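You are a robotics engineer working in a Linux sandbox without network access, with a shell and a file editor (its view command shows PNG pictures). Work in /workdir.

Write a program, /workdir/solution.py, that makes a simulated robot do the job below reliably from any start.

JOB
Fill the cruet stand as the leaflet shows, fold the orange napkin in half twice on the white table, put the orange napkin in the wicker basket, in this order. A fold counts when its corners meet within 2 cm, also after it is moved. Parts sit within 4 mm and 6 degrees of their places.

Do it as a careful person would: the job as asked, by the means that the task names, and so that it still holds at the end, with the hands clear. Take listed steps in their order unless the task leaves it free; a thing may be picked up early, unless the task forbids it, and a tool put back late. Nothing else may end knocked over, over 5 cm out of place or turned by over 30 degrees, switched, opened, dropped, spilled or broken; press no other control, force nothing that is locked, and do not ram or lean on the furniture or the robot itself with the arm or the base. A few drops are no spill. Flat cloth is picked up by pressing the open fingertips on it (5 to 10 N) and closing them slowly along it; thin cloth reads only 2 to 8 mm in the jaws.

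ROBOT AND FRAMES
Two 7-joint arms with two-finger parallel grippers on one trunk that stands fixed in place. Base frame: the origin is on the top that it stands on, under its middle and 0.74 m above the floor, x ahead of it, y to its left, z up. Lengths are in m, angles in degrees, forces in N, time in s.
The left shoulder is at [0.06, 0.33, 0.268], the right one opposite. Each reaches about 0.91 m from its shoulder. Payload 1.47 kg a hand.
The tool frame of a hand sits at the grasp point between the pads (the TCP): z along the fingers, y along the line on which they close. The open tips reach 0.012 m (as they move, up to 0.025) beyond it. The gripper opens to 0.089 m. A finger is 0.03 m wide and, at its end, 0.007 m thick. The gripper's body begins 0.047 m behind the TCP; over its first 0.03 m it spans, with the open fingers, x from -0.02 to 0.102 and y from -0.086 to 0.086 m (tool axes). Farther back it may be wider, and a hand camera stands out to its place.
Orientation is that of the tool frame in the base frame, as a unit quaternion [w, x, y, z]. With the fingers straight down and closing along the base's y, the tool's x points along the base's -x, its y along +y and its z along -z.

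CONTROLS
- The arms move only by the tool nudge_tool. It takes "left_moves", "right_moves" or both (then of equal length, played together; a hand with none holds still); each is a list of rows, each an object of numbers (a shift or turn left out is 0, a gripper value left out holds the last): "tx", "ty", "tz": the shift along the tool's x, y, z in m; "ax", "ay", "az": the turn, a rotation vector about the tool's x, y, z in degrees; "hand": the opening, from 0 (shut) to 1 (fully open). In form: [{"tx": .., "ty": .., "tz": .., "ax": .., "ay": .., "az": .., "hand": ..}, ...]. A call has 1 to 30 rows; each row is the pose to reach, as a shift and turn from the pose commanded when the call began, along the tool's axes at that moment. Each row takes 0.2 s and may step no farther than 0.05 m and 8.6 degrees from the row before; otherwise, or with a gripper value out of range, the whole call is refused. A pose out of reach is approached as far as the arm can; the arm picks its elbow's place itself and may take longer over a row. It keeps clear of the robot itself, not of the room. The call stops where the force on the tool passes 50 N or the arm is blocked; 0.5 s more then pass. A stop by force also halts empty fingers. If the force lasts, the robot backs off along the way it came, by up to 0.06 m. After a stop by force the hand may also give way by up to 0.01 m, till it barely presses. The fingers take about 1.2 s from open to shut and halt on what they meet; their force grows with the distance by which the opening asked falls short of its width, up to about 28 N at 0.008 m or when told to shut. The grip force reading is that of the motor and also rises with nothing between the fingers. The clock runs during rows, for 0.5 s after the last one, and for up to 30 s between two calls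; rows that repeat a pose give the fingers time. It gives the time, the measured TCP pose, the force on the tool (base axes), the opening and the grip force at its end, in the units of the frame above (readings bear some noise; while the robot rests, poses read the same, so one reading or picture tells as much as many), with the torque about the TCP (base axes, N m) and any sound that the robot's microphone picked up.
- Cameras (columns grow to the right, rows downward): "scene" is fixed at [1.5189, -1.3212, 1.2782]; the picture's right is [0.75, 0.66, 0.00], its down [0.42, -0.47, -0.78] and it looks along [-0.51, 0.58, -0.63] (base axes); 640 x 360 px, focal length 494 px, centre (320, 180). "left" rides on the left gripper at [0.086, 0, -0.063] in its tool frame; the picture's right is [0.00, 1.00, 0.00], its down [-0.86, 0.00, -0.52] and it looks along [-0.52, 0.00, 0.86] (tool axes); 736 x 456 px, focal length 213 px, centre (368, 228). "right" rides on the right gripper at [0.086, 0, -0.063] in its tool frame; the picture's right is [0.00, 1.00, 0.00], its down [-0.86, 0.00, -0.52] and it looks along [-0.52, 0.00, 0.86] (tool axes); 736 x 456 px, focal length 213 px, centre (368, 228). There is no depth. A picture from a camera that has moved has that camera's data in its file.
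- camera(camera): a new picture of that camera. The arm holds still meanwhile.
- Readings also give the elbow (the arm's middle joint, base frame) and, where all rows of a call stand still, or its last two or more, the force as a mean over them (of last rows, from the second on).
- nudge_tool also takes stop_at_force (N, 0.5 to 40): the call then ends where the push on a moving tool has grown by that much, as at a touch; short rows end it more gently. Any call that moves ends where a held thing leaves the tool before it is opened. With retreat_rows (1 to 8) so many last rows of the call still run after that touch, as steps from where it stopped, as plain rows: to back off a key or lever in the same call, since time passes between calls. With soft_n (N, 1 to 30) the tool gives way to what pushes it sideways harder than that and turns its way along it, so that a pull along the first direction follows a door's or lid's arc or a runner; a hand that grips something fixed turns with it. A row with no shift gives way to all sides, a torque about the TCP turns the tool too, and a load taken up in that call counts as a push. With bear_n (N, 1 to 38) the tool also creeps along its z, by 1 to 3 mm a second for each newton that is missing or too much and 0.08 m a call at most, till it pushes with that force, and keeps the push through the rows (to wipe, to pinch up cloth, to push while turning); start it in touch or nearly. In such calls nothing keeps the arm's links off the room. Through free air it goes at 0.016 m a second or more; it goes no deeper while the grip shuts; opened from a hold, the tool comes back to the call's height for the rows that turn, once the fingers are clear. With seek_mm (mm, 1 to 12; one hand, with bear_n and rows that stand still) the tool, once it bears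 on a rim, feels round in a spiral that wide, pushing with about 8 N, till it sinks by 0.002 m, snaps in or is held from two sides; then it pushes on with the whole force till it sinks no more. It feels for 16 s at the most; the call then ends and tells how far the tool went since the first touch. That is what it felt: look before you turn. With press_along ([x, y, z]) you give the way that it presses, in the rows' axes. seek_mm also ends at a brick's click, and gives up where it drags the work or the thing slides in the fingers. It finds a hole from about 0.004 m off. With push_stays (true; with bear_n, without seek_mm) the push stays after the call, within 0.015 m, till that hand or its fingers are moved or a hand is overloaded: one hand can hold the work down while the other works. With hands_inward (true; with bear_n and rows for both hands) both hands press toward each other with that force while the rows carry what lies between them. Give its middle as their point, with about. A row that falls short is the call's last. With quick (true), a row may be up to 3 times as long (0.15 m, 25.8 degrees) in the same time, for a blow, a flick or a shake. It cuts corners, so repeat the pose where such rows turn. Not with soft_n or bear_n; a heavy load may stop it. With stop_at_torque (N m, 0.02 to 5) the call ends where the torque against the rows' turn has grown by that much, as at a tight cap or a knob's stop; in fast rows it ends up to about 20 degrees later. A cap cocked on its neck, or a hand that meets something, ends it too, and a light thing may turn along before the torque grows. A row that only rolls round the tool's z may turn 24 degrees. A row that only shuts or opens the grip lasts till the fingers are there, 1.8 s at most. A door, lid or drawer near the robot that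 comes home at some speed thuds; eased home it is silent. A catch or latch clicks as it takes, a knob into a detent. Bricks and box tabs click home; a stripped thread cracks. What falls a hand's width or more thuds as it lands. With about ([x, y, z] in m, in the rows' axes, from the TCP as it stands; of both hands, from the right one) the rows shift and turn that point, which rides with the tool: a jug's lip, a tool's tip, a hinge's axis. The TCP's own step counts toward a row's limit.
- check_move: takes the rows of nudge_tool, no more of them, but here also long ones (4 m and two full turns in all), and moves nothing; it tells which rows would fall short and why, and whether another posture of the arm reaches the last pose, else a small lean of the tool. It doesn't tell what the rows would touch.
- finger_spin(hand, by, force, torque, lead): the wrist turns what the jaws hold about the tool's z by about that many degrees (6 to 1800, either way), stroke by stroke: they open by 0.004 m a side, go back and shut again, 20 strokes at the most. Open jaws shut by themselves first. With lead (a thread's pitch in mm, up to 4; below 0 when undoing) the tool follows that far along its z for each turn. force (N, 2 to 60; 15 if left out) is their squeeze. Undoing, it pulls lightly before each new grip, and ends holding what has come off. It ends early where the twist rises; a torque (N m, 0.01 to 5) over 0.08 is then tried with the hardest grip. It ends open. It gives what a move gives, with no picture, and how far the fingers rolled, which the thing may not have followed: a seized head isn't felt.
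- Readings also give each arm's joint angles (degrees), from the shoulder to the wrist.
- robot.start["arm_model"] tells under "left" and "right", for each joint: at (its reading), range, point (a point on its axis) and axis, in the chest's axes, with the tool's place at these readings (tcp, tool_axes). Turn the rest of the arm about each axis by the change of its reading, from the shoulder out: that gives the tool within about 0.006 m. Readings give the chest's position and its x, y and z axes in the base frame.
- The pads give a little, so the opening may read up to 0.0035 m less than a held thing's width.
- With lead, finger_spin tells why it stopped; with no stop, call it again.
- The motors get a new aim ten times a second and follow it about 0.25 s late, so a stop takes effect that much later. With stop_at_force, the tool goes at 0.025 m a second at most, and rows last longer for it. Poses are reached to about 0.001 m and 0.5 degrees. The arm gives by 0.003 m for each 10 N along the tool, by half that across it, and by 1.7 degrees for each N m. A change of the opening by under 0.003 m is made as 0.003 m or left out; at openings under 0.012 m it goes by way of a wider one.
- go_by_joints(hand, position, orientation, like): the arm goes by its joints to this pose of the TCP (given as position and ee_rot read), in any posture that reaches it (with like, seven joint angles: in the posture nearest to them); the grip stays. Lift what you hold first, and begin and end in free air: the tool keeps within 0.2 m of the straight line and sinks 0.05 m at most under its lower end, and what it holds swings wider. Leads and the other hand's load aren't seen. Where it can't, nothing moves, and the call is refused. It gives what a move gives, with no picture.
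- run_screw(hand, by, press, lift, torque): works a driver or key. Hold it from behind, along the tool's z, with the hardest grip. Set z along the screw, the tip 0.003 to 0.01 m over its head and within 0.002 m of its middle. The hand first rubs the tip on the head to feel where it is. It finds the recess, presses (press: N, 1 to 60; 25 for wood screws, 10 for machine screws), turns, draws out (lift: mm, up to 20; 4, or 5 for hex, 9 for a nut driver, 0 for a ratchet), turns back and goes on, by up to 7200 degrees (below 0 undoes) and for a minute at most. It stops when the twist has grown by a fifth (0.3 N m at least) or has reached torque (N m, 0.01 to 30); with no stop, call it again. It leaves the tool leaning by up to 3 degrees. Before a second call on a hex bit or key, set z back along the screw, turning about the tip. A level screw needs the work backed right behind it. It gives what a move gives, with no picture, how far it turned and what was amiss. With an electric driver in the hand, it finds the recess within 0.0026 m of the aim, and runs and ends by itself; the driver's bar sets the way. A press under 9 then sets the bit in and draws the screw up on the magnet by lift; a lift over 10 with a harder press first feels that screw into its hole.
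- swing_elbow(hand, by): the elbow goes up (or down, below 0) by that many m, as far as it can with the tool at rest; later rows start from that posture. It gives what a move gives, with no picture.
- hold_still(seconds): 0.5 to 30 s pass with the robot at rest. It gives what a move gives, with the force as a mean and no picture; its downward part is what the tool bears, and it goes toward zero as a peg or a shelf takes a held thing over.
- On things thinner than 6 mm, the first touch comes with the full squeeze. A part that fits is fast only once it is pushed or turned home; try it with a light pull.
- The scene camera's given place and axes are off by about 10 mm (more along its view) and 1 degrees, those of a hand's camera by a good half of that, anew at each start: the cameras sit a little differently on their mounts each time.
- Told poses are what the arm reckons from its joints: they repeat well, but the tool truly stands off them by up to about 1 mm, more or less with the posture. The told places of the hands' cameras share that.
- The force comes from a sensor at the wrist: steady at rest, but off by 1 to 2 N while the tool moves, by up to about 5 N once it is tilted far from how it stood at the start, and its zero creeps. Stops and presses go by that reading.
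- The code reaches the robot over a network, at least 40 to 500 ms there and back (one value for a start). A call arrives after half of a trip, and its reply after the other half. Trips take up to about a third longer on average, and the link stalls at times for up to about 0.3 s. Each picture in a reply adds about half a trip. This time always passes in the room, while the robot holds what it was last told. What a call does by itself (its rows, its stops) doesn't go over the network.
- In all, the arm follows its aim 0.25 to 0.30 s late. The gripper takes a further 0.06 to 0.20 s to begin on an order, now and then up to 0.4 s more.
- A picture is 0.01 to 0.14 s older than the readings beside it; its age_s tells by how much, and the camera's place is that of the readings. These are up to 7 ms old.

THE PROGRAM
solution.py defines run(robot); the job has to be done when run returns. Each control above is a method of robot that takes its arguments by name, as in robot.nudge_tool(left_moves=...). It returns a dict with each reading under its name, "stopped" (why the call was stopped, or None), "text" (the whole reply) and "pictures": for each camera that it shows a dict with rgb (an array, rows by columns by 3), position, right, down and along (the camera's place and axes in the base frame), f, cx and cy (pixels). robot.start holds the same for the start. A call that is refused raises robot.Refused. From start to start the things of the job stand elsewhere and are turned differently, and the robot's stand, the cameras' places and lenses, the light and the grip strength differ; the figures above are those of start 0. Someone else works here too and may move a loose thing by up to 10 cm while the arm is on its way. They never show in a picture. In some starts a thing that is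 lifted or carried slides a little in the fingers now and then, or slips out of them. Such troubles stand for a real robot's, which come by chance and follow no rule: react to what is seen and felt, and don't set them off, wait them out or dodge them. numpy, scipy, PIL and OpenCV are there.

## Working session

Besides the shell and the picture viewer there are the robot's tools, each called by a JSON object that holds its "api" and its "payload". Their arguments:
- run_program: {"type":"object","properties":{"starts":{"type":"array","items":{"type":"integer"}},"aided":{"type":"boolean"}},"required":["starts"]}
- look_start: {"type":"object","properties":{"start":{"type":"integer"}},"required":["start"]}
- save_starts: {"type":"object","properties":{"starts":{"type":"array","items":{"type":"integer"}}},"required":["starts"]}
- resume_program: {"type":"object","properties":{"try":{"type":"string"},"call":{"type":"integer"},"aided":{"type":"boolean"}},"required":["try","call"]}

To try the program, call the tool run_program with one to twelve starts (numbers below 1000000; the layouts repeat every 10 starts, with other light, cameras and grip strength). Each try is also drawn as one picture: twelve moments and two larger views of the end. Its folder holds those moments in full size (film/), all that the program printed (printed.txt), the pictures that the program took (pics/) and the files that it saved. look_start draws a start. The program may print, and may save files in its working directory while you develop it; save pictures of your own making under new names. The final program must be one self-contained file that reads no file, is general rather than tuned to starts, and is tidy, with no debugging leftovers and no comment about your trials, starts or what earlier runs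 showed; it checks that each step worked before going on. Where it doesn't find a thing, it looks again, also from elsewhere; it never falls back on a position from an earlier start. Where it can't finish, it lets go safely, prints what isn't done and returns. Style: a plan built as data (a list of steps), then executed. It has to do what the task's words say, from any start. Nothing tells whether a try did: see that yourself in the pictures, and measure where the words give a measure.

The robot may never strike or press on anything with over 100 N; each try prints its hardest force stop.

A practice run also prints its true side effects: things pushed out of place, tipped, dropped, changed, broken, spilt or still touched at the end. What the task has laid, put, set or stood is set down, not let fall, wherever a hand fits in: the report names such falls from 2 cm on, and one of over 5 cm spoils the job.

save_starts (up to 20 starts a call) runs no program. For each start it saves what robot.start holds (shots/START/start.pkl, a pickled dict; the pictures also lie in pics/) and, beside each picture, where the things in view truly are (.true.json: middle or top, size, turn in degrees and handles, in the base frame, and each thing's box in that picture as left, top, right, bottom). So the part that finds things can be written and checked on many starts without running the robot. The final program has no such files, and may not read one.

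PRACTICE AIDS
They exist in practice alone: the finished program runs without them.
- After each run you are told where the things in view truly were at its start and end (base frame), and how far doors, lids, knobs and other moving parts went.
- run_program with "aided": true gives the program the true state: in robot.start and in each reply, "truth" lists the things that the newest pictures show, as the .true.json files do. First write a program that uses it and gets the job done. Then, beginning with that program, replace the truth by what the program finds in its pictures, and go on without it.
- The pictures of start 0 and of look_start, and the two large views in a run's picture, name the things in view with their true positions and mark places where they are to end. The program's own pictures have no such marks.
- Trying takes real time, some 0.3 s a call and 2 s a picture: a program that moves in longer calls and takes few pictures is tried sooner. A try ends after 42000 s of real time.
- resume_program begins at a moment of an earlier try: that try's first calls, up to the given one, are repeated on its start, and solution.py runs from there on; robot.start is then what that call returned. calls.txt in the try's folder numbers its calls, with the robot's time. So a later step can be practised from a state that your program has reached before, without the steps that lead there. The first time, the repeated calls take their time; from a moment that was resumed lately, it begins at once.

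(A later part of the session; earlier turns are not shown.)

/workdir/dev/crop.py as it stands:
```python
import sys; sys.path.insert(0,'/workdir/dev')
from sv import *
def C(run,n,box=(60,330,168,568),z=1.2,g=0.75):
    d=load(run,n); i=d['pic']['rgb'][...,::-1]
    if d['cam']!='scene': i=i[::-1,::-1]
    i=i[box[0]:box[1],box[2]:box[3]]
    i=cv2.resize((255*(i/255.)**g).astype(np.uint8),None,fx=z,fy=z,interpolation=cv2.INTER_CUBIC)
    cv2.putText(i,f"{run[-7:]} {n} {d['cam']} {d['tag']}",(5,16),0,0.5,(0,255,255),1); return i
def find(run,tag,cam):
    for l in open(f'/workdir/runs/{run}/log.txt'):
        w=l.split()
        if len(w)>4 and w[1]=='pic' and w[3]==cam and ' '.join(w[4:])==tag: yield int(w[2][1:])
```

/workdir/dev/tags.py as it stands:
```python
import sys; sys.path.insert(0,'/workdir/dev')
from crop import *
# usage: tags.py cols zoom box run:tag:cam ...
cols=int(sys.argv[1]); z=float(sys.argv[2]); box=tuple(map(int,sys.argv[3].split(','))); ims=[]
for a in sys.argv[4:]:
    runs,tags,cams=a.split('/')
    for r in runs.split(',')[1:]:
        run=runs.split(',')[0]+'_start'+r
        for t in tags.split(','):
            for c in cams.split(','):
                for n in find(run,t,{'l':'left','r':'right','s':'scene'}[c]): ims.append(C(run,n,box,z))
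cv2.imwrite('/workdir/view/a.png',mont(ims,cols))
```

{"api": "run_program", "payload": {"starts": [0,1,2,3,4,5,7,8,9,10,12,13], "aided": true}}

```text
start 0: the program ran to its end; ended at 159 s after 91 calls; force stops 0; side effects: napkin basket is still touched; picture: runs/027_start0/film.png
truly, at the start (base frame, m): cruet stand middle [0.485, -0.145, 0.082], turned 90.0 degrees; table oil bottle middle [0.676, -0.338, 0.068], turned 81.0 degrees; green sauce bottle middle [0.765, -0.353, 0.068], turned 81.0 degrees; table vinegar bottle middle [0.587, -0.323, 0.068], turned 81.0 degrees; table salt shaker middle [0.629, -0.406, 0.037], turned 81.0 degrees; table pepper shaker middle [0.767, -0.429, 0.037], turned 81.0 degrees; table paprika shaker middle [0.56, -0.394, 0.037], turned 81.0 degrees; toothpick holder middle [0.698, -0.418, 0.037], turned 81.0 degrees; orange napkin middle [0.663, 0.375, 0.0], its own corners [[0.838, 0.196, 0.001], [0.839, 0.54, 0.001], [0.497, 0.547, 0.001], [0.496, 0.203, 0.001]], 100% lying open; white table top [0.39, -0.025, 0.0], turned 90.0 degrees; wicker basket inside top [0.7, 0.006, 0.004], turned 94.0 degrees; cruet leaflet middle [0.229, -0.368, 0.133], turned 86.0 degrees
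truly, at the end (base frame, m): cruet stand middle [0.485, -0.145, 0.082], turned 90.0 degrees; table oil bottle middle [0.676, -0.338, 0.068], turned 81.0 degrees; green sauce bottle middle [0.765, -0.353, 0.068], turned 81.0 degrees; table vinegar bottle middle [0.587, -0.323, 0.068], turned 81.0 degrees; table salt shaker middle [0.629, -0.406, 0.037], turned 81.0 degrees; table pepper shaker middle [0.767, -0.429, 0.037], turned 81.0 degrees; table paprika shaker middle [0.56, -0.394, 0.037], turned 81.0 degrees; toothpick holder middle [0.698, -0.418, 0.037], turned 81.0 degrees; orange napkin middle [0.694, 0.017, 0.012], its own corners [[0.606, 0.088, 0.004], [0.613, 0.087, 0.01], [0.611, 0.105, 0.004], [0.614, 0.074, 0.005]], 24% lying open; white table top [0.39, -0.025, 0.0], turned 90.0 degrees; wicker basket inside top [0.704, 0.007, 0.004], turned 94.0 degrees; wicker basket middle [0.704, 0.007, 0.019], turned 94.0 degrees; cruet leaflet middle [0.229, -0.368, 0.133], turned 86.0 degrees; brown cruet tray middle [0.671, -0.37, 0.006], turned 81.0 degrees
truly, parts that move: burger press plunger slides from 0 (shut) to 85 (open) mm: -0 at the start, -0 to -0 on the way, -0 at the end; salad spinner lid turns from 0 (shut) to 105 (open) degrees: -0 at the start, -0 to -0 on the way, -0 at the end; salad spinner basket turns from 0 (shut) to 360 (open) degrees: -0 at the start, -0 to -0 on the way, -0 at the end; salad spinner crank turns from 0 (shut) to 360 (open) degrees: -0 at the start, -0 to -0 on the way, -0 at the end
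0.065 0.045 0.036 0.04 0.009 1 (0.044, 0.0025, 1, 0.4, 8) 0.032 (0.075, 0.4, 8, 0.065, 0.008) (0.03, 0.036, 3, 0.016)
f1 it 1 t 1.0 1.2 o 0.0024 0.002 moved (25,1) (13,-18) (-5,-2) (3,-4)
FOLD1 R (-7,6) L (4,-5) low moved (4,-4) (-3,-2) z 18
 slid free (-7,7) held (4,-5)
f2 it 0 t 1.3 o 0.0032 moved (-1,4) (-1,4) (-23,1,16) (-30,-6)
FOLD2 (-7,7) (-5,-16) (-9,-5) max 23 z 23
SLID (7,-6) (3,16) (8,6) max 22 z 23
c it 0 t 1.1 o 0.0124 moved (4,8) (5,11) (6,14) (5,14)
 rim (8,-11) (4,16) (8,2) max 27 z 104
 over (9,-11,9) (4,11,-7) (8,1,15) max 27 z 104
BASKET (8,-14) (5,17) (8,0) max 31 z 48
 centre (-8,18)
TROUBLE q:go the left hand fell short of its goal

start 1: the program ran to its end; ended at 200 s after 101 calls; force stops 0; side effects: none; picture: runs/027_start1/film.png
truly, at the start (base frame, m): cruet stand middle [0.485, -0.045, 0.082], turned 90.0 degrees; table oil bottle middle [0.684, -0.261, 0.068], turned 88.0 degrees; green sauce bottle middle [0.774, -0.265, 0.068], turned 88.0 degrees; table vinegar bottle middle [0.594, -0.257, 0.068], turned 88.0 degrees; table salt shaker middle [0.646, -0.334, 0.037], turned 88.0 degrees; table pepper shaker middle [0.785, -0.34, 0.037], turned 88.0 degrees; table paprika shaker middle [0.576, -0.331, 0.037], turned 88.0 degrees; toothpick holder middle [0.716, -0.337, 0.037], turned 88.0 degrees; orange napkin middle [0.612, 0.437, 0.0], its own corners [[0.8, 0.272, 0.001], [0.774, 0.615, 0.001], [0.433, 0.595, 0.001], [0.459, 0.252, 0.001]], 100% lying open; white table top [0.39, 0.075, 0.0], turned 90.0 degrees; wicker basket inside top [0.693, 0.087, 0.004], turned 91.0 degrees; cruet leaflet middle [0.27, -0.297, 0.133], turned 90.0 degrees
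truly, at the end (base frame, m): cruet stand middle [0.485, -0.045, 0.082], turned 90.0 degrees; table oil bottle middle [0.684, -0.261, 0.068], turned 88.0 degrees; green sauce bottle middle [0.774, -0.265, 0.068], turned 88.0 degrees; table vinegar bottle middle [0.594, -0.257, 0.068], turned 88.0 degrees; table salt shaker middle [0.646, -0.334, 0.037], turned 88.0 degrees; table pepper shaker middle [0.785, -0.34, 0.037], turned 88.0 degrees; table paprika shaker middle [0.576, -0.331, 0.037], turned 88.0 degrees; toothpick holder middle [0.716, -0.337, 0.037], turned 88.0 degrees; orange napkin middle [0.685, 0.092, 0.013], its own corners [[0.591, 0.144, 0.005], [0.606, 0.162, 0.014], [0.589, 0.153, 0.005], [0.599, 0.14, 0.006]], 22% lying open; white table top [0.39, 0.075, 0.0], turned 90.0 degrees; wicker basket inside top [0.694, 0.088, 0.004], turned 90.0 degrees; wicker basket middle [0.694, 0.088, 0.019], turned 90.0 degrees; cruet leaflet middle [0.27, -0.297, 0.133], turned 90.0 degrees; brown cruet tray middle [0.682, -0.294, 0.006], turned 88.0 degrees
truly, parts that move: burger press plunger slides from 0 (shut) to 85 (open) mm: -0 at the start, -0 to -0 on the way, -0 at the end; salad spinner lid turns from 0 (shut) to 105 (open) degrees: -0 at the start, -0 to -0 on the way, -0 at the end; salad spinner basket turns from 0 (shut) to 360 (open) degrees: -0 at the start, -0 to -0 on the way, -0 at the end
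0.065 0.045 0.036 0.04 0.012 1 (0.046, 0.001, 1, 0.3, 7) 0.035 (0.075, 0.4, 8, 0.065, 0.005) (0.03, 0.036, 8, 0.019)
f1 it 4 t 1.1 0.8 o 0.0021 0.0021 moved (29,-5) (12,-19) (-6,-1) (0,-3)
FOLD1 R (-11,3,7) L (7,-7) low moved (7,-5) (-7,-5) z 19
 slid free (-11,3,7) held (7,-7)
f2 it 0 t 1.3 o 0.0035 moved (0,1) (0,1) (-17,-1,20) (-24,-7)
FOLD2 (-10,2) (-1,-8) (-13,-7) max 15 z 28
SLID (10,-2) (0,7) (13,7) max 15 z 28
c it 0 t 1.5 o 0.0035 moved (-10,-17) (-10,-10) (-12,-10) (-13,-7)
 rim (11,4) (-1,14) (14,20) max 24 z 116
 over (9,1) (-3,12) (13,21) max 24 z 115
BASKET (8,-3) (-4,9) (14,17) max 22 z 52
 centre (-9,7)
q it 1 t 2.7 o 0.0161
SQUARED (8,-4) (-2,9) (15,18,9) max 25 z 47

start 2: the program ran to its end; ended at 113 s after 59 calls; force stops 0; side effects: none; picture: runs/027_start2/film.png
truly, at the start (base frame, m): cruet stand middle [0.485, -0.249, 0.082], turned 91.0 degrees; table oil bottle middle [0.639, -0.441, 0.068], turned 93.0 degrees; green sauce bottle middle [0.729, -0.436, 0.068], turned 93.0 degrees; table vinegar bottle middle [0.549, -0.446, 0.068], turned 93.0 degrees; table salt shaker middle [0.608, -0.518, 0.037], turned 93.0 degrees; table pepper shaker middle [0.748, -0.51, 0.037], turned 93.0 degrees; table paprika shaker middle [0.538, -0.521, 0.037], turned 93.0 degrees; toothpick holder middle [0.678, -0.514, 0.037], turned 93.0 degrees; orange napkin middle [0.619, 0.246, 0.0], its own corners [[0.805, 0.078, 0.001], [0.784, 0.421, 0.001], [0.442, 0.407, 0.001], [0.463, 0.064, 0.001]], 100% lying open; white table top [0.39, -0.125, 0.0], turned 90.0 degrees; wicker basket inside top [0.699, -0.117, 0.004], turned 88.0 degrees; cruet leaflet middle [0.239, -0.46, 0.133], turned 93.0 degrees; wicker basket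 middle [0.699, -0.117, 0.019], turned 88.0 degrees
truly, at the end (base frame, m): cruet stand middle [0.485, -0.249, 0.082], turned 91.0 degrees; table oil bottle middle [0.639, -0.441, 0.068], turned 93.0 degrees; green sauce bottle middle [0.729, -0.436, 0.068], turned 93.0 degrees; table vinegar bottle middle [0.549, -0.446, 0.068], turned 93.0 degrees; table salt shaker middle [0.608, -0.518, 0.037], turned 93.0 degrees; table pepper shaker middle [0.748, -0.51, 0.037], turned 93.0 degrees; table paprika shaker middle [0.538, -0.521, 0.037], turned 93.0 degrees; toothpick holder middle [0.678, -0.514, 0.037], turned 93.0 degrees; orange napkin middle [0.437, 0.061, 0.006], its own corners [[0.521, -0.031, 0.001], [0.405, 0.165, 0.012], [0.518, -0.047, 0.001], [0.513, -0.023, 0.002]], 29% lying open; white table top [0.39, -0.125, 0.0], turned 90.0 degrees; wicker basket inside top [0.699, -0.117, 0.004], turned 88.0 degrees; cruet leaflet middle [0.239, -0.46, 0.133], turned 93.0 degrees; wicker basket middle [0.699, -0.117, 0.019], turned 88.0 degrees; brown cruet tray middle [0.641, -0.474, 0.006], turned 93.0 degrees
truly, parts that move: burger press plunger slides from 0 (shut) to 85 (open) mm: -0 at the start, -0 to -0 on the way, -0 at the end; salad spinner lid turns from 0 (shut) to 105 (open) degrees: -0 at the start, -0 to -0 on the way, -0 at the end; salad spinner basket turns from 0 (shut) to 360 (open) degrees: -0 at the start, -0 to -0 on the way, -0 at the end
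0.065 0.045 0.036 0.04 0.009 1 (0.044, 0.001, 1, 0.4, 8) 0.035 (0.075, 0.4, 8, 0.07, 0.005) (0.03, 0.036, 5, 0.019)
f1 it 0 t 1.1 1.1 o 0.0024 0.0019 moved (26,-2) (13,-19) (-4,-2) (3,-2)
FOLD1 R (-10,3) L (5,-4) low moved (6,-4) (-5,-2) z 18
 slid free (-11,3) held (5,-4)
f2 it 2 t 0.9 o 0.0101 moved (-2,-3) (-1,-2) (-17,-3) (-18,-12)
FOLD2 (-8,8) (-3,-16) (-116,196,11) max 240 z 38

start 3: the program ran to its end; ended at 183 s after 100 calls; force stops 0; side effects: none; picture: runs/027_start3/film.png
truly, at the start (base frame, m): cruet stand middle [0.466, 0.052, 0.082], turned 91.0 degrees; table oil bottle middle [0.665, -0.168, 0.068], turned 87.0 degrees; green sauce bottle middle [0.755, -0.174, 0.068], turned 87.0 degrees; table vinegar bottle middle [0.575, -0.163, 0.068], turned 87.0 degrees; table salt shaker middle [0.626, -0.241, 0.037], turned 87.0 degrees; table pepper shaker middle [0.766, -0.249, 0.037], turned 87.0 degrees; table paprika shaker middle [0.556, -0.237, 0.037], turned 87.0 degrees; toothpick holder middle [0.696, -0.245, 0.037], turned 87.0 degrees; orange napkin middle [0.645, 0.561, 0.0], its own corners [[0.838, 0.402, 0.001], [0.802, 0.743, 0.001], [0.461, 0.714, 0.001], [0.497, 0.372, 0.001]], 100% lying open; white table top [0.39, 0.175, 0.0], turned 90.0 degrees; wicker basket inside top [0.71, 0.126, 0.004], turned 93.0 degrees
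truly, at the end (base frame, m): cruet stand middle [0.466, 0.052, 0.082], turned 91.0 degrees; table oil bottle middle [0.665, -0.168, 0.068], turned 87.0 degrees; green sauce bottle middle [0.755, -0.174, 0.068], turned 87.0 degrees; table vinegar bottle middle [0.575, -0.163, 0.068], turned 87.0 degrees; table salt shaker middle [0.626, -0.241, 0.037], turned 87.0 degrees; table pepper shaker middle [0.766, -0.249, 0.037], turned 87.0 degrees; table paprika shaker middle [0.556, -0.237, 0.037], turned 87.0 degrees; toothpick holder middle [0.696, -0.245, 0.037], turned 87.0 degrees; orange napkin middle [0.705, 0.143, 0.009], its own corners [[0.614, 0.206, 0.005], [0.62, 0.224, 0.006], [0.614, 0.222, 0.005], [0.625, 0.208, 0.006]], 27% lying open; white table top [0.39, 0.175, 0.0], turned 90.0 degrees; wicker basket inside top [0.709, 0.128, 0.004], turned 93.0 degrees; wicker basket middle [0.709, 0.128, 0.019], turned 93.0 degrees; cruet leaflet middle [0.258, -0.163, 0.133], turned 97.0 degrees; brown cruet tray middle [0.663, -0.201, 0.006], turned 87.0 degrees
truly, parts that move: burger press plunger slides from 0 (shut) to 85 (open) mm: -0 at the start, -0 to -0 on the way, -0 at the end; salad spinner lid turns from 0 (shut) to 105 (open) degrees: -0 at the start, -0 to -0 on the way, -0 at the end; salad spinner basket turns from 0 (shut) to 360 (open) degrees: -0 at the start, -0 to -0 on the way, -0 at the end
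0.065 0.045 0.036 0.04 0.012 1 (0.044, 0.001, 0, 0, 6) 0.032 (0.075, 0.4, 8, 0.07, 0.005) (0.03, 0.036, 5, 0.016)
f1 it 0 t 1.0 0.9 o 0.0023 0.0023 moved (27,5) (17,-16) (-2,-2) (5,-1)
FOLD1 R (-15,0,9) L (10,-12) low moved (10,-1) (-11,0) z 20
 slid free (-14,-1,9) held (10,-11)
f2 it 1 t 1.5 o 0.0043 moved (-1,1) (-1,2) (-14,0,13) (-17,-9,8)
FOLD2 (-12,-1) (-1,-9) (-11,-9,7) max 15 z 25
SLID (13,1) (2,8) (11,9,7) max 15 z 22
c it 1 t 1.3 o 0.0125 moved (0,2) (0,2) (-1,2) (-2,3)
 rim (11,4) (-1,11) (7,15) max 16 z 109
 over (11,4) (-2,12) (6,15) max 16 z 108
BASKET (10,3) (0,12) (7,13) max 15 z 35
 centre (1,10)
q it 1 t 2.7 o 0.0152
SQUARED (11,2) (0,16) (6,18) max 19 z 25

start 4: the program ran to its end; ended at 165 s after 98 calls; force stops 0; side effects: napkin basket is still touched; picture: runs/027_start4/film.png
truly, at the start (base frame, m): cruet stand middle [0.485, 0.005, 0.082], turned 90.0 degrees; table oil bottle middle [0.636, -0.18, 0.068], turned 98.0 degrees; green sauce bottle middle [0.725, -0.168, 0.068], turned 98.0 degrees; table vinegar bottle middle [0.547, -0.192, 0.068], turned 98.0 degrees; table salt shaker middle [0.611, -0.259, 0.037], turned 98.0 degrees; table pepper shaker middle [0.75, -0.241, 0.037], turned 98.0 degrees; table paprika shaker middle [0.542, -0.269, 0.037], turned 98.0 degrees; toothpick holder middle [0.68, -0.25, 0.037], turned 98.0 degrees; orange napkin middle [0.647, 0.527, 0.0], its own corners [[0.813, 0.339, 0.001], [0.831, 0.683, 0.001], [0.49, 0.707, 0.001], [0.472, 0.363, 0.001]], 100% lying open; white table top [0.39, 0.125, 0.0], turned 90.0 degrees; wicker basket inside top [0.699, 0.159, 0.004], turned 95.0 degrees; cruet leaflet middle [0.252, -0.215, 0.133], turned 87.0 degrees
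truly, at the end (base frame, m): cruet stand middle [0.485, 0.005, 0.082], turned 90.0 degrees; table oil bottle middle [0.636, -0.18, 0.068], turned 98.0 degrees; green sauce bottle middle [0.725, -0.168, 0.068], turned 98.0 degrees; table vinegar bottle middle [0.547, -0.192, 0.068], turned 98.0 degrees; table salt shaker middle [0.611, -0.259, 0.037], turned 98.0 degrees; table pepper shaker middle [0.75, -0.241, 0.037], turned 98.0 degrees; table paprika shaker middle [0.542, -0.269, 0.037], turned 98.0 degrees; toothpick holder middle [0.68, -0.25, 0.037], turned 98.0 degrees; orange napkin middle [0.698, 0.169, 0.012], its own corners [[0.604, 0.249, 0.004], [0.607, 0.234, 0.009], [0.601, 0.23, 0.004], [0.617, 0.229, 0.005]], 25% lying open; white table top [0.39, 0.125, 0.0], turned 90.0 degrees; wicker basket inside top [0.702, 0.159, 0.004], turned 95.0 degrees; wicker basket middle [0.702, 0.159, 0.019], turned 95.0 degrees; cruet leaflet middle [0.252, -0.215, 0.133], turned 87.0 degrees; brown cruet tray middle [0.64, -0.213, 0.006], turned 98.0 degrees
truly, parts that move: burger press plunger slides from 0 (shut) to 85 (open) mm: -0 at the start, -0 to -0 on the way, -0 at the end; salad spinner lid turns from 0 (shut) to 105 (open) degrees: -0 at the start, -0 to -0 on the way, -0 at the end; salad spinner basket turns from 0 (shut) to 360 (open) degrees: -0 at the start, -0 to -0 on the way, -0 at the end
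0.065 0.045 0.036 0.04 0.015 1 (0.046, 0.001, 1, 0.3, 7) 0.032 (0.075, 0.4, 8, 0.06, 0.008) (0.045, 0.036, 5, 0.019)
f1 it 3 t 1.1 1.1 o 0.0025 0.0025 moved (24,0) (8,-19) (-1,-3) (8,-5)
FOLD1 R (-17,-2) L (9,-11) low moved (17,-4) (-10,-3) z 19
 slid free (-17,-2) held (8,-11)
f2 it 3 t 1.3 o 0.0045 moved (-1,1) (-1,2) (-12,-2,15) (-18,-10)
FOLD2 (-17,-2) (-2,-4) (-8,-6) max 17 z 23
SLID (17,3) (1,5) (7,7) max 17 z 22
c it 0 t 1.3 o 0.0127 moved (-4,-5) (-5,-3) (-7,-4) (-8,-3)
 rim (16,5) (0,5) (5,8) max 16 z 96
 over (15,-12,17) (-2,-13,16) (3,-10,21) max 25 z 98
BASKET (13,-20) (-3,-19) (2,-15) max 23 z 41
 centre (0,16)
TROUBLE q:go the left hand fell short of its goal

start 5: the program ran to its end; ended at 187 s after 101 calls; force stops 0; side effects: none; picture: runs/027_start5/film.png
truly, at the start (base frame, m): cruet stand middle [0.485, -0.095, 0.082], turned 90.0 degrees; table oil bottle middle [0.651, -0.292, 0.068], turned 80.0 degrees; green sauce bottle middle [0.739, -0.307, 0.068], turned 80.0 degrees; table vinegar bottle middle [0.562, -0.276, 0.068], turned 80.0 degrees; table salt shaker middle [0.603, -0.36, 0.037], turned 80.0 degrees; table pepper shaker middle [0.741, -0.384, 0.037], turned 80.0 degrees; table paprika shaker middle [0.534, -0.348, 0.037], turned 80.0 degrees; toothpick holder middle [0.672, -0.372, 0.037], turned 80.0 degrees; orange napkin middle [0.665, 0.389, 0.0], its own corners [[0.834, 0.204, 0.001], [0.846, 0.547, 0.001], [0.505, 0.567, 0.001], [0.492, 0.223, 0.001]], 100% lying open; white table top [0.39, 0.025, 0.0], turned 90.0 degrees; wicker basket inside top [0.706, -0.007, 0.004], turned 98.0 degrees; cruet leaflet middle [0.249, -0.325, 0.133], turned 100.0 degrees
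truly, at the end (base frame, m): cruet stand middle [0.485, -0.095, 0.082], turned 90.0 degrees; table oil bottle middle [0.651, -0.292, 0.068], turned 80.0 degrees; green sauce bottle middle [0.739, -0.307, 0.068], turned 80.0 degrees; table vinegar bottle middle [0.562, -0.276, 0.068], turned 80.0 degrees; table salt shaker middle [0.603, -0.36, 0.037], turned 80.0 degrees; table pepper shaker middle [0.741, -0.384, 0.037], turned 80.0 degrees; table paprika shaker middle [0.534, -0.348, 0.037], turned 80.0 degrees; toothpick holder middle [0.672, -0.372, 0.037], turned 80.0 degrees; orange napkin middle [0.697, -0.002, 0.014], its own corners [[0.606, 0.043, 0.005], [0.597, 0.053, 0.021], [0.594, 0.053, 0.008], [0.615, 0.039, 0.006]], 24% lying open; white table top [0.39, 0.025, 0.0], turned 90.0 degrees; wicker basket inside top [0.706, -0.007, 0.004], turned 98.0 degrees; wicker basket middle [0.706, -0.007, 0.019], turned 98.0 degrees; cruet leaflet middle [0.249, -0.325, 0.133], turned 100.0 degrees; brown cruet tray middle [0.645, -0.324, 0.006], turned 80.0 degrees
truly, parts that move: burger press plunger slides from 0 (shut) to 85 (open) mm: -0 at the start, -0 to -0 on the way, -0 at the end; salad spinner lid turns from 0 (shut) to 105 (open) degrees: -0 at the start, -0 to -0 on the way, -0 at the end; salad spinner basket turns from 0 (shut) to 360 (open) degrees: -0 at the start, -0 to -0 on the way, -0 at the end; salad spinner crank turns from 0 (shut) to 360 (open) degrees: -0 at the start, -0 to -0 on the way, -0 at the end
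0.065 0.045 0.036 0.04 0.012 1 (0.042, 0.001, 1, 0.4, 8) 0.032 (0.075, 0.4, 8, 0.07, 0.005) (0.03, 0.042, 5, 0.022)
f1 it 0 t 1.1 1.0 o 0.0019 0.0024 moved (27,-5) (12,-20) (-6,-3) (3,-6)
FOLD1 R (-10,5,8) L (5,-4) low moved (5,-7) (-5,-5) z 18
 slid free (-10,4,8) held (5,-4)
f2 it 1 t 1.1 o 0.0032 moved (-3,2) (-2,3) (-21,1,16) (-21,-3)
FOLD2 (-9,3) (-1,-22) (-2,-15) max 26 z 28
SLID (9,-2) (-2,23) (0,16) max 27 z 28
c it 1 t 0.9 o 0.004 moved (-5,-5) (-5,-4) (-9,-5) (-2,-1)
 rim (13,4) (-12,15,-8) (12,43) max 44 z 117
 over (11,4) (-12,16) (-1,30,7) max 30 z 116
BASKET (10,-1) (-12,20) (-10,10) max 30 z 58
 centre (-4,6)
q it 3 t 2.1 o 0.0204
SQUARED (9,-4) (-12,10) (-9,10,16) max 27 z 48

start 7: the program ran to its end; ended at 191 s after 109 calls; force stops 0; side effects: none; picture: runs/027_start7/film.png
truly, at the start (base frame, m): cruet stand middle [0.485, -0.145, 0.082], turned 90.0 degrees; table oil bottle middle [0.654, -0.334, 0.068], turned 94.0 degrees; green sauce bottle middle [0.744, -0.328, 0.068], turned 94.0 degrees; table vinegar bottle middle [0.565, -0.341, 0.068], turned 94.0 degrees; table salt shaker middle [0.625, -0.412, 0.037], turned 94.0 degrees; table pepper shaker middle [0.764, -0.402, 0.037], turned 94.0 degrees; table paprika shaker middle [0.555, -0.416, 0.037], turned 94.0 degrees; toothpick holder middle [0.694, -0.407, 0.037], turned 94.0 degrees; orange napkin middle [0.653, 0.349, 0.0], its own corners [[0.836, 0.179, 0.001], [0.821, 0.522, 0.001], [0.479, 0.513, 0.001], [0.494, 0.17, 0.001]], 100% lying open; white table top [0.39, -0.025, 0.0], turned 90.0 degrees; wicker basket inside top [0.694, -0.009, 0.004], turned 88.0 degrees
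truly, at the end (base frame, m): cruet stand middle [0.485, -0.145, 0.082], turned 90.0 degrees; table oil bottle middle [0.654, -0.334, 0.068], turned 94.0 degrees; green sauce bottle middle [0.744, -0.328, 0.068], turned 94.0 degrees; table vinegar bottle middle [0.565, -0.341, 0.068], turned 94.0 degrees; table salt shaker middle [0.625, -0.412, 0.037], turned 94.0 degrees; table pepper shaker middle [0.764, -0.402, 0.037], turned 94.0 degrees; table paprika shaker middle [0.555, -0.416, 0.037], turned 94.0 degrees; toothpick holder middle [0.694, -0.407, 0.037], turned 94.0 degrees; orange napkin middle [0.687, 0.018, 0.011], its own corners [[0.624, 0.104, 0.038], [0.612, 0.094, 0.01], [0.602, 0.09, 0.005], [0.618, 0.087, 0.005]], 25% lying open; white table top [0.39, -0.025, 0.0], turned 90.0 degrees; wicker basket inside top [0.698, -0.013, 0.004], turned 88.0 degrees; wicker basket middle [0.698, -0.013, 0.019], turned 88.0 degrees; cruet leaflet middle [0.227, -0.361, 0.133], turned 92.0 degrees; brown cruet tray middle [0.657, -0.367, 0.006], turned 94.0 degrees
truly, parts that move: burger press plunger slides from 0 (shut) to 85 (open) mm: -0 at the start, -0 to -0 on the way, -0 at the end; salad spinner lid turns from 0 (shut) to 105 (open) degrees: -0 at the start, -0 to -0 on the way, -0 at the end; salad spinner basket turns from 0 (shut) to 360 (open) degrees: -0 at the start, -0 to -0 on the way, -0 at the end; salad spinner crank turns from 0 (shut) to 360 (open) degrees: -0 at the start, -0 to -0 on the way, -0 at the end
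0.065 0.045 0.036 0.04 0.015 1 (0.044, 0.0025, 1, 0.5, 10) 0.035 (0.075, 0.4, 8, 0.08, 0.008) (0.03, 0.036, 5, 0.019)
f1 it 0 t 1.2 0.9 o 0.002 0.002 moved (28,-2) (12,-18) (-6,-3) (2,-3)
FOLD1 R (-14,-1,7) L (13,-10) low moved (10,-6) (-11,-3) z 19
 slid free (-14,-1,7) held (11,-10)
f2 it 5 t 1.2 o 0.004 moved (-1,-1) (-1,-1) (-17,1,15) (-22,-9,10)
FOLD2 (-13,-2) (-1,-5) (-12,-5,7) max 14 z 35
SLID (13,0) (1,4) (12,3,7) max 14 z 27
c it 4 t 1.9 o 0.0124 moved (-2,0) (-2,2) (-4,1) (-4,4)
 rim (5,-29) (-9,-26) (2,-23) max 29 z 116
 over (1,-38,37) (-14,-39,34) (-4,-37,42) max 56 z 116
BASKET (-3,-37,-28) (-19,-36,-29) (-7,-34,-23) max 49 z 50
 centre (-1,30)
q it 5 t 5.7 o 0.0196
SQUARED (-6,-17,-33) (-22,-14,-33) (-12,-10,-28) max 42 z 38

start 8: the program ran to its end; ended at 211 s after 104 calls; force stops 0; side effects: none; picture: runs/027_start8/film.png
truly, at the start (base frame, m): cruet stand middle [0.472, -0.242, 0.082], turned 89.0 degrees; table oil bottle middle [0.676, -0.435, 0.068], turned 96.0 degrees; green sauce bottle middle [0.765, -0.425, 0.068], turned 96.0 degrees; table vinegar bottle middle [0.586, -0.445, 0.068], turned 96.0 degrees; table salt shaker middle [0.649, -0.514, 0.037], turned 96.0 degrees; table pepper shaker middle [0.788, -0.498, 0.037], turned 96.0 degrees; table paprika shaker middle [0.58, -0.521, 0.037], turned 96.0 degrees; toothpick holder middle [0.719, -0.506, 0.037], turned 96.0 degrees; orange napkin middle [0.638, 0.286, 0.0], its own corners [[0.808, 0.102, 0.001], [0.818, 0.445, 0.001], [0.477, 0.463, 0.001], [0.466, 0.119, 0.001]], 100% lying open; white table top [0.39, -0.125, 0.0], turned 90.0 degrees; wicker basket inside top [0.697, -0.11, 0.004], turned 100.0 degrees; cruet leaflet middle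 [0.269, -0.472, 0.133], turned 95.0 degrees; wicker basket middle [0.697, -0.11, 0.019], turned 100.0 degrees
truly, at the end (base frame, m): cruet stand middle [0.472, -0.242, 0.082], turned 89.0 degrees; table oil bottle middle [0.676, -0.435, 0.068], turned 96.0 degrees; green sauce bottle middle [0.765, -0.425, 0.068], turned 96.0 degrees; table vinegar bottle middle [0.586, -0.445, 0.068], turned 96.0 degrees; table salt shaker middle [0.649, -0.514, 0.037], turned 96.0 degrees; table pepper shaker middle [0.788, -0.498, 0.037], turned 96.0 degrees; table paprika shaker middle [0.58, -0.521, 0.037], turned 96.0 degrees; toothpick holder middle [0.719, -0.506, 0.037], turned 96.0 degrees; orange napkin middle [0.69, -0.11, 0.012], its own corners [[0.593, -0.046, 0.005], [0.611, -0.036, 0.016], [0.598, -0.046, 0.006], [0.605, -0.058, 0.006]], 23% lying open; white table top [0.39, -0.125, 0.0], turned 90.0 degrees; wicker basket inside top [0.696, -0.108, 0.004], turned 100.0 degrees; wicker basket middle [0.696, -0.108, 0.019], turned 100.0 degrees; cruet leaflet middle [0.269, -0.472, 0.133], turned 95.0 degrees; brown cruet tray middle [0.679, -0.468, 0.006], turned 96.0 degrees
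truly, parts that move: burger press plunger slides from 0 (shut) to 85 (open) mm: -0 at the start, -0 to -0 on the way, -0 at the end; salad spinner lid turns from 0 (shut) to 105 (open) degrees: -0 at the start, -0 to -0 on the way, -0 at the end; salad spinner basket turns from 0 (shut) to 360 (open) degrees: -0 at the start, -0 to -0 on the way, -0 at the end
0.065 0.045 0.036 0.04 0.012 1 (0.044, 0.001, 1, 0.5, 10) 0.032 (0.075, 0.4, 8, 0.07, 0.005) (0.02, 0.036, 5, 0.019)
f1 it 3 t 1.2 1.1 o 0.0024 0.0024 moved (28,-5) (12,-21) (-5,-1) (2,-2)
FOLD1 R (-13,0,7) L (9,-9) low moved (9,-4) (-10,-1) z 19
 slid free (-13,-1,7) held (10,-8)
f2 it 4 t 0.8 o 0.0035 moved (-2,1) (-2,2) (-22,0,17) (-28,-7,10)
FOLD2 (-12,-1) (-7,-10) (-18,-10) max 21 z 36
SLID (12,3) (5,11) (15,12) max 20 z 34
c it 2 t 1.4 o 0.0084 moved (-4,-8) (-5,-4) (-7,-4) (-7,-1)
 rim (14,-4) (6,7) (18,11) max 21 z 116
 over (13,-12) (6,-1) (17,2) max 17 z 119
BASKET (13,-13) (6,-1) (16,3,7) max 18 z 52
 centre (-3,-3)
q it 1 t 3.0 o 0.0181
SQUARED (12,-12) (5,0) (18,10,11) max 24 z 43

start 9: the program ran to its end; ended at 162 s after 92 calls; force stops 0; side effects: none; picture: runs/027_start9/film.png
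truly, at the start (base frame, m): cruet stand middle [0.464, -0.236, 0.082], turned 92.0 degrees; table oil bottle middle [0.669, -0.44, 0.068], turned 94.0 degrees; green sauce bottle middle [0.759, -0.433, 0.068], turned 94.0 degrees; table vinegar bottle middle [0.579, -0.446, 0.068], turned 94.0 degrees; table salt shaker middle [0.639, -0.517, 0.037], turned 94.0 degrees; table pepper shaker middle [0.779, -0.507, 0.037], turned 94.0 degrees; table paprika shaker middle [0.57, -0.522, 0.037], turned 94.0 degrees; toothpick holder middle [0.709, -0.512, 0.037], turned 94.0 degrees; orange napkin middle [0.611, 0.243, 0.0], its own corners [[0.772, 0.051, 0.001], [0.798, 0.394, 0.001], [0.458, 0.427, 0.001], [0.432, 0.084, 0.001]], 100% lying open; white table top [0.39, -0.125, 0.0], turned 90.0 degrees; wicker basket inside top [0.706, -0.089, 0.004], turned 88.0 degrees; cruet leaflet middle [0.261, -0.465, 0.133], turned 93.0 degrees
truly, at the end (base frame, m): cruet stand middle [0.464, -0.236, 0.082], turned 92.0 degrees; table oil bottle middle [0.669, -0.44, 0.068], turned 94.0 degrees; green sauce bottle middle [0.759, -0.433, 0.068], turned 94.0 degrees; table vinegar bottle middle [0.579, -0.446, 0.068], turned 94.0 degrees; table salt shaker middle [0.639, -0.517, 0.037], turned 94.0 degrees; table pepper shaker middle [0.779, -0.507, 0.037], turned 94.0 degrees; table paprika shaker middle [0.57, -0.522, 0.037], turned 94.0 degrees; toothpick holder middle [0.709, -0.512, 0.037], turned 94.0 degrees; orange napkin middle [0.714, -0.08, 0.016], its own corners [[0.67, 0.028, 0.035], [0.605, -0.07, 0.005], [0.607, -0.022, 0.005], [0.626, -0.057, 0.005]], 26% lying open; white table top [0.39, -0.125, 0.0], turned 90.0 degrees; wicker basket inside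 top [0.706, -0.089, 0.004], turned 88.0 degrees; wicker basket middle [0.706, -0.089, 0.019], turned 88.0 degrees; cruet leaflet middle [0.261, -0.465, 0.133], turned 93.0 degrees; brown cruet tray middle [0.671, -0.473, 0.006], turned 94.0 degrees
truly, parts that move: burger press plunger slides from 0 (shut) to 85 (open) mm: -0 at the start, -0 to -0 on the way, -0 at the end; salad spinner lid turns from 0 (shut) to 105 (open) degrees: -0 at the start, -0 to -0 on the way, -0 at the end; salad spinner basket turns from 0 (shut) to 360 (open) degrees: -0 at the start, -0 to -0 on the way, -0 at the end
0.065 0.045 0.036 0.04 0.009 1 (0.044, 0.001, 1, 0.5, 10) 0.032 (0.075, 0.4, 8, 0.06, 0.005) (0.03, 0.042, 3, 0.016)
f1 it 0 t 1.0 0.9 o 0.002 0.002 moved (28,-1) (14,-18) (-6,-3) (3,-3)
FOLD1 R (-10,5,7) L (3,-3) low moved (5,-5) (-2,-2) z 18
 slid free (-11,5,8) held (4,-4)
f2 it 5 t 0.7 o 0.0027 moved (-5,17) (-6,15) (-17,-11,11) (-17,-19)
FOLD2 (-10,2) (-2,-40) (-5,-5) max 42 z 34
SLID (11,-3) (4,40) (2,2) max 43 z 30
c it 3 t 0.2 o 0.004 moved (-5,8) (-3,9) (-5,9) (1,10)
 rim (1,-50) (-21,-19) (3,-5,32) max 52 z 106
 over (-25,-95,13) (-52,-63,28) (-48,-101,34) max 116 z 117
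BASKET (-44,-85,-30) (-63,-50,-30) (-65,-98,-30) max 121 z 54
 centre (12,15)

start 10: the program ran to its end; ended at 196 s after 102 calls; force stops 0; side effects: none; picture: runs/027_start10/film.png
truly, at the start (base frame, m): cruet stand middle [0.485, -0.145, 0.082], turned 90.0 degrees; table oil bottle middle [0.676, -0.338, 0.068], turned 81.0 degrees; green sauce bottle middle [0.765, -0.353, 0.068], turned 81.0 degrees; table vinegar bottle middle [0.587, -0.323, 0.068], turned 81.0 degrees; table salt shaker middle [0.629, -0.406, 0.037], turned 81.0 degrees; table pepper shaker middle [0.767, -0.429, 0.037], turned 81.0 degrees; table paprika shaker middle [0.56, -0.394, 0.037], turned 81.0 degrees; toothpick holder middle [0.698, -0.418, 0.037], turned 81.0 degrees; orange napkin middle [0.663, 0.375, 0.0], its own corners [[0.838, 0.196, 0.001], [0.839, 0.54, 0.001], [0.497, 0.547, 0.001], [0.496, 0.203, 0.001]], 100% lying open; white table top [0.39, -0.025, 0.0], turned 90.0 degrees; wicker basket inside top [0.7, 0.006, 0.004], turned 94.0 degrees; cruet leaflet middle [0.229, -0.368, 0.133], turned 86.0 degrees; wicker basket middle [0.7, 0.006, 0.019], turned 94.0 degrees
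truly, at the end (base frame, m): cruet stand middle [0.485, -0.145, 0.082], turned 90.0 degrees; table oil bottle middle [0.676, -0.338, 0.068], turned 81.0 degrees; green sauce bottle middle [0.765, -0.353, 0.068], turned 81.0 degrees; table vinegar bottle middle [0.587, -0.323, 0.068], turned 81.0 degrees; table salt shaker middle [0.629, -0.406, 0.037], turned 81.0 degrees; table pepper shaker middle [0.767, -0.429, 0.037], turned 81.0 degrees; table paprika shaker middle [0.56, -0.394, 0.037], turned 81.0 degrees; toothpick holder middle [0.698, -0.418, 0.037], turned 81.0 degrees; orange napkin middle [0.692, 0.011, 0.011], its own corners [[0.607, 0.077, 0.005], [0.617, 0.094, 0.018], [0.614, 0.093, 0.015], [0.616, 0.076, 0.006]], 25% lying open; white table top [0.39, -0.025, 0.0], turned 90.0 degrees; wicker basket inside top [0.699, 0.01, 0.004], turned 94.0 degrees; wicker basket middle [0.699, 0.01, 0.019], turned 94.0 degrees; cruet leaflet middle [0.229, -0.368, 0.133], turned 86.0 degrees; brown cruet tray middle [0.671, -0.37, 0.006], turned 81.0 degrees
truly, parts that move: burger press plunger slides from 0 (shut) to 85 (open) mm: -0 at the start, -0 to -0 on the way, -0 at the end; salad spinner lid turns from 0 (shut) to 105 (open) degrees: -0 at the start, -0 to -0 on the way, -0 at the end; salad spinner basket turns from 0 (shut) to 360 (open) degrees: -0 at the start, -0 to -0 on the way, -0 at the end; salad spinner crank turns from 0 (shut) to 360 (open) degrees: -0 at the start, -0 to -0 on the way, -0 at the end
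0.065 0.045 0.036 0.04 0.012 1 (0.044, 0.0025, 1, 0.4, 8) 0.035 (0.075, 0.4, 8, 0.07, 0.008) (0.045, 0.042, 5, 0.019)
f1 it 0 t 1.0 0.9 o 0.0025 0.0025 moved (27,-1) (10,-20) (-5,-1) (1,-3)
FOLD1 R (-12,2,7) L (9,-9) low moved (7,-5) (-9,-3) z 19
 slid free (-11,2,7) held (9,-8)
f2 it 2 t 1.2 o 0.004 moved (-2,-2) (-2,-2) (-15,0,15) (-20,-7,9)
FOLD2 (-11,1) (-3,-5) (-13,-4,7) max 15 z 36
SLID (11,0) (3,5) (13,5,8) max 16 z 34
c it 1 t 1.1 o 0.0067 moved (-2,-2) (-2,-1) (-4,0) (-1,2)
 rim (10,2) (1,9) (14,12) max 18 z 114
 over (10,2) (0,7) (12,9) max 15 z 114
BASKET (8,1) (-1,6) (9,7,8) max 13 z 41
 centre (-1,-7)
q it 3 t 2.9 o 0.0168
SQUARED (9,-1) (7,16,10) (10,17,13) max 23 z 37

start 12: the program ran to its end; ended at 199 s after 103 calls; force stops 0; side effects: none; picture: runs/027_start12/film.png
truly, at the start (base frame, m): cruet stand middle [0.485, -0.249, 0.082], turned 91.0 degrees; table oil bottle middle [0.639, -0.441, 0.068], turned 93.0 degrees; green sauce bottle middle [0.729, -0.436, 0.068], turned 93.0 degrees; table vinegar bottle middle [0.549, -0.446, 0.068], turned 93.0 degrees; table salt shaker middle [0.608, -0.518, 0.037], turned 93.0 degrees; table pepper shaker middle [0.748, -0.51, 0.037], turned 93.0 degrees; table paprika shaker middle [0.538, -0.521, 0.037], turned 93.0 degrees; toothpick holder middle [0.678, -0.514, 0.037], turned 93.0 degrees; orange napkin middle [0.619, 0.246, 0.0], its own corners [[0.805, 0.078, 0.001], [0.784, 0.421, 0.001], [0.442, 0.407, 0.001], [0.463, 0.064, 0.001]], 100% lying open; white table top [0.39, -0.125, 0.0], turned 90.0 degrees; wicker basket inside top [0.699, -0.117, 0.004], turned 88.0 degrees; cruet leaflet middle [0.239, -0.46, 0.133], turned 93.0 degrees
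truly, at the end (base frame, m): cruet stand middle [0.485, -0.249, 0.082], turned 91.0 degrees; table oil bottle middle [0.639, -0.441, 0.068], turned 93.0 degrees; green sauce bottle middle [0.729, -0.436, 0.068], turned 93.0 degrees; table vinegar bottle middle [0.549, -0.446, 0.068], turned 93.0 degrees; table salt shaker middle [0.608, -0.518, 0.037], turned 93.0 degrees; table pepper shaker middle [0.748, -0.51, 0.037], turned 93.0 degrees; table paprika shaker middle [0.538, -0.521, 0.037], turned 93.0 degrees; toothpick holder middle [0.678, -0.514, 0.037], turned 93.0 degrees; orange napkin middle [0.697, -0.098, 0.011], its own corners [[0.624, -0.014, 0.005], [0.638, -0.002, 0.006], [0.635, 0.0, 0.005], [0.64, -0.017, 0.006]], 25% lying open; white table top [0.39, -0.125, 0.0], turned 90.0 degrees; wicker basket inside top [0.701, -0.112, 0.004], turned 86.0 degrees; wicker basket middle [0.701, -0.112, 0.019], turned 86.0 degrees; cruet leaflet middle [0.239, -0.46, 0.133], turned 93.0 degrees; brown cruet tray middle [0.641, -0.474, 0.006], turned 93.0 degrees
truly, parts that move: burger press plunger slides from 0 (shut) to 85 (open) mm: -0 at the start, -0 to -0 on the way, -0 at the end; salad spinner lid turns from 0 (shut) to 105 (open) degrees: -0 at the start, -0 to -0 on the way, -0 at the end; salad spinner basket turns from 0 (shut) to 360 (open) degrees: -0 at the start, -0 to -0 on the way, -0 at the end
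0.065 0.045 0.036 0.04 0.012 1 (0.044, 0.001, 1, 0.4, 8) 0.032 (0.075, 0.4, 8, 0.065, 0.005) (0.03, 0.042, 5, 0.019)
f1 it 5 t 1.1 0.7 o 0.0025 0.0025 moved (29,-1) (16,-17,7) (-6,-3) (1,-2)
FOLD1 R (-13,1,7) L (9,-8) low moved (9,-5) (-7,-2) z 19
 slid free (-13,1,7) held (8,-8)
f2 it 3 t 1.2 o 0.004 moved (-1,0) (-1,0) (-14,-4,13) (-18,-9)
FOLD2 (-12,0) (-2,-9) (-10,-9,8) max 15 z 33
SLID (12,-1) (2,8) (10,8,8) max 15 z 31
c it 1 t 1.2 o 0.012 moved (-7,-10) (-7,-6) (-8,-4) (-8,-2)
 rim (13,0) (4,11) (11,10) max 15 z 107
 over (14,0) (7,12) (13,10,7) max 17 z 113
BASKET (14,-3) (9,11) (13,8,8) max 17 z 46
 centre (5,6)
q it 0 t 3.1 o 0.0187
SQUARED (16,-3) (11,14) (14,12) max 18 z 38

start 13: the program ran to its end; ended at 164 s after 62 calls; force stops 0; side effects: none; picture: runs/027_start13/film.png
truly, at the start (base frame, m): cruet stand middle [0.466, 0.052, 0.082], turned 91.0 degrees; table oil bottle middle [0.665, -0.168, 0.068], turned 87.0 degrees; green sauce bottle middle [0.755, -0.174, 0.068], turned 87.0 degrees; table vinegar bottle middle [0.575, -0.163, 0.068], turned 87.0 degrees; table salt shaker middle [0.626, -0.241, 0.037], turned 87.0 degrees; table pepper shaker middle [0.766, -0.249, 0.037], turned 87.0 degrees; table paprika shaker middle [0.556, -0.237, 0.037], turned 87.0 degrees; toothpick holder middle [0.696, -0.245, 0.037], turned 87.0 degrees; orange napkin middle [0.645, 0.561, 0.0], its own corners [[0.838, 0.402, 0.001], [0.802, 0.743, 0.001], [0.461, 0.714, 0.001], [0.497, 0.372, 0.001]], 100% lying open; white table top [0.39, 0.175, 0.0], turned 90.0 degrees; wicker basket inside top [0.71, 0.126, 0.004], turned 93.0 degrees; cruet leaflet middle [0.258, -0.163, 0.133], turned 97.0 degrees
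truly, at the end (base frame, m): cruet stand middle [0.466, 0.052, 0.082], turned 91.0 degrees; table oil bottle middle [0.665, -0.168, 0.068], turned 87.0 degrees; green sauce bottle middle [0.755, -0.174, 0.068], turned 87.0 degrees; table vinegar bottle middle [0.575, -0.163, 0.068], turned 87.0 degrees; table salt shaker middle [0.626, -0.241, 0.037], turned 87.0 degrees; table pepper shaker middle [0.766, -0.249, 0.037], turned 87.0 degrees; table paprika shaker middle [0.556, -0.237, 0.037], turned 87.0 degrees; toothpick holder middle [0.696, -0.245, 0.037], turned 87.0 degrees; orange napkin middle [0.645, 0.561, 0.0], its own corners [[0.838, 0.402, 0.001], [0.802, 0.743, 0.001], [0.461, 0.714, 0.001], [0.497, 0.372, 0.001]], 100% lying open; white table top [0.39, 0.175, 0.0], turned 90.0 degrees; wicker basket inside top [0.71, 0.126, 0.004], turned 93.0 degrees; cruet leaflet middle [0.258, -0.163, 0.133], turned 97.0 degrees; burger press plunger middle [0.49, 0.92, 0.302], slid to -0.0 (shut 0.0, open 0.085); brown cruet tray middle [0.663, -0.201, 0.006], turned 87.0 degrees
truly, parts that move: burger press plunger slides from 0 (shut) to 85 (open) mm: -0 at the start, -0 to -0 on the way, -0 at the end; salad spinner lid turns from 0 (shut) to 105 (open) degrees: -0 at the start, -0 to -0 on the way, -0 at the end; salad spinner basket turns from 0 (shut) to 360 (open) degrees: -0 at the start, -0 to -0 on the way, -0 at the end; salad spinner crank turns from 0 (shut) to 360 (open) degrees: -0 at the start, -0 to -0 on the way, -0 at the end
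0.065 0.045 0.036 0.04 0.012 1 (0.044, 0.001, 0, 0, 6) 0.032 (0.075, 0.4, 8, 0.07, 0.005) (0.03, 0.036, 5, 0.016)
0.385 0.4 0 ok [0.0541, 0.2281, 0.5472]
 back the right hand fell short of its goal
0.385 0.42 0 ok [0.072, 0.243, 0.5519]
0.395 0.405 -10 ok [0.0279, 0.3261, 0.5641]
 back the right hand fell short of its goal
0.4 0.42 -10 ok [0.0369, 0.3372, 0.565]
 back the right hand fell short of its goal
0.4 0.41 -15 ok [0.045, 0.3441, 0.5649]
0.41 0.42 -20 ok [0.0771, 0.354, 0.564]
0.4 0.42 -20 ok [0.0669, 0.352, 0.565]
 back the right hand fell short of its goal
0.42 0.43 -25 ok [0.1, 0.3681, 0.5609]
 back the right hand fell short of its goal
0.42 0.43 -30 ok [0.114, 0.3689, 0.558]
0.43 0.45 -30 stopped in row 4 (left hand): the arm was blocked (arm near the other  [0.2424 0.4255 0.1759] [0.0581, 0.353, 0.5651]
```

```bash
cd /workdir
python dev/tags.py 4 1 150,456,170,570 027,4,7,3,10/c:pressed,c:pinched,c:rim,c:over/l
```

```text
(no output)
```

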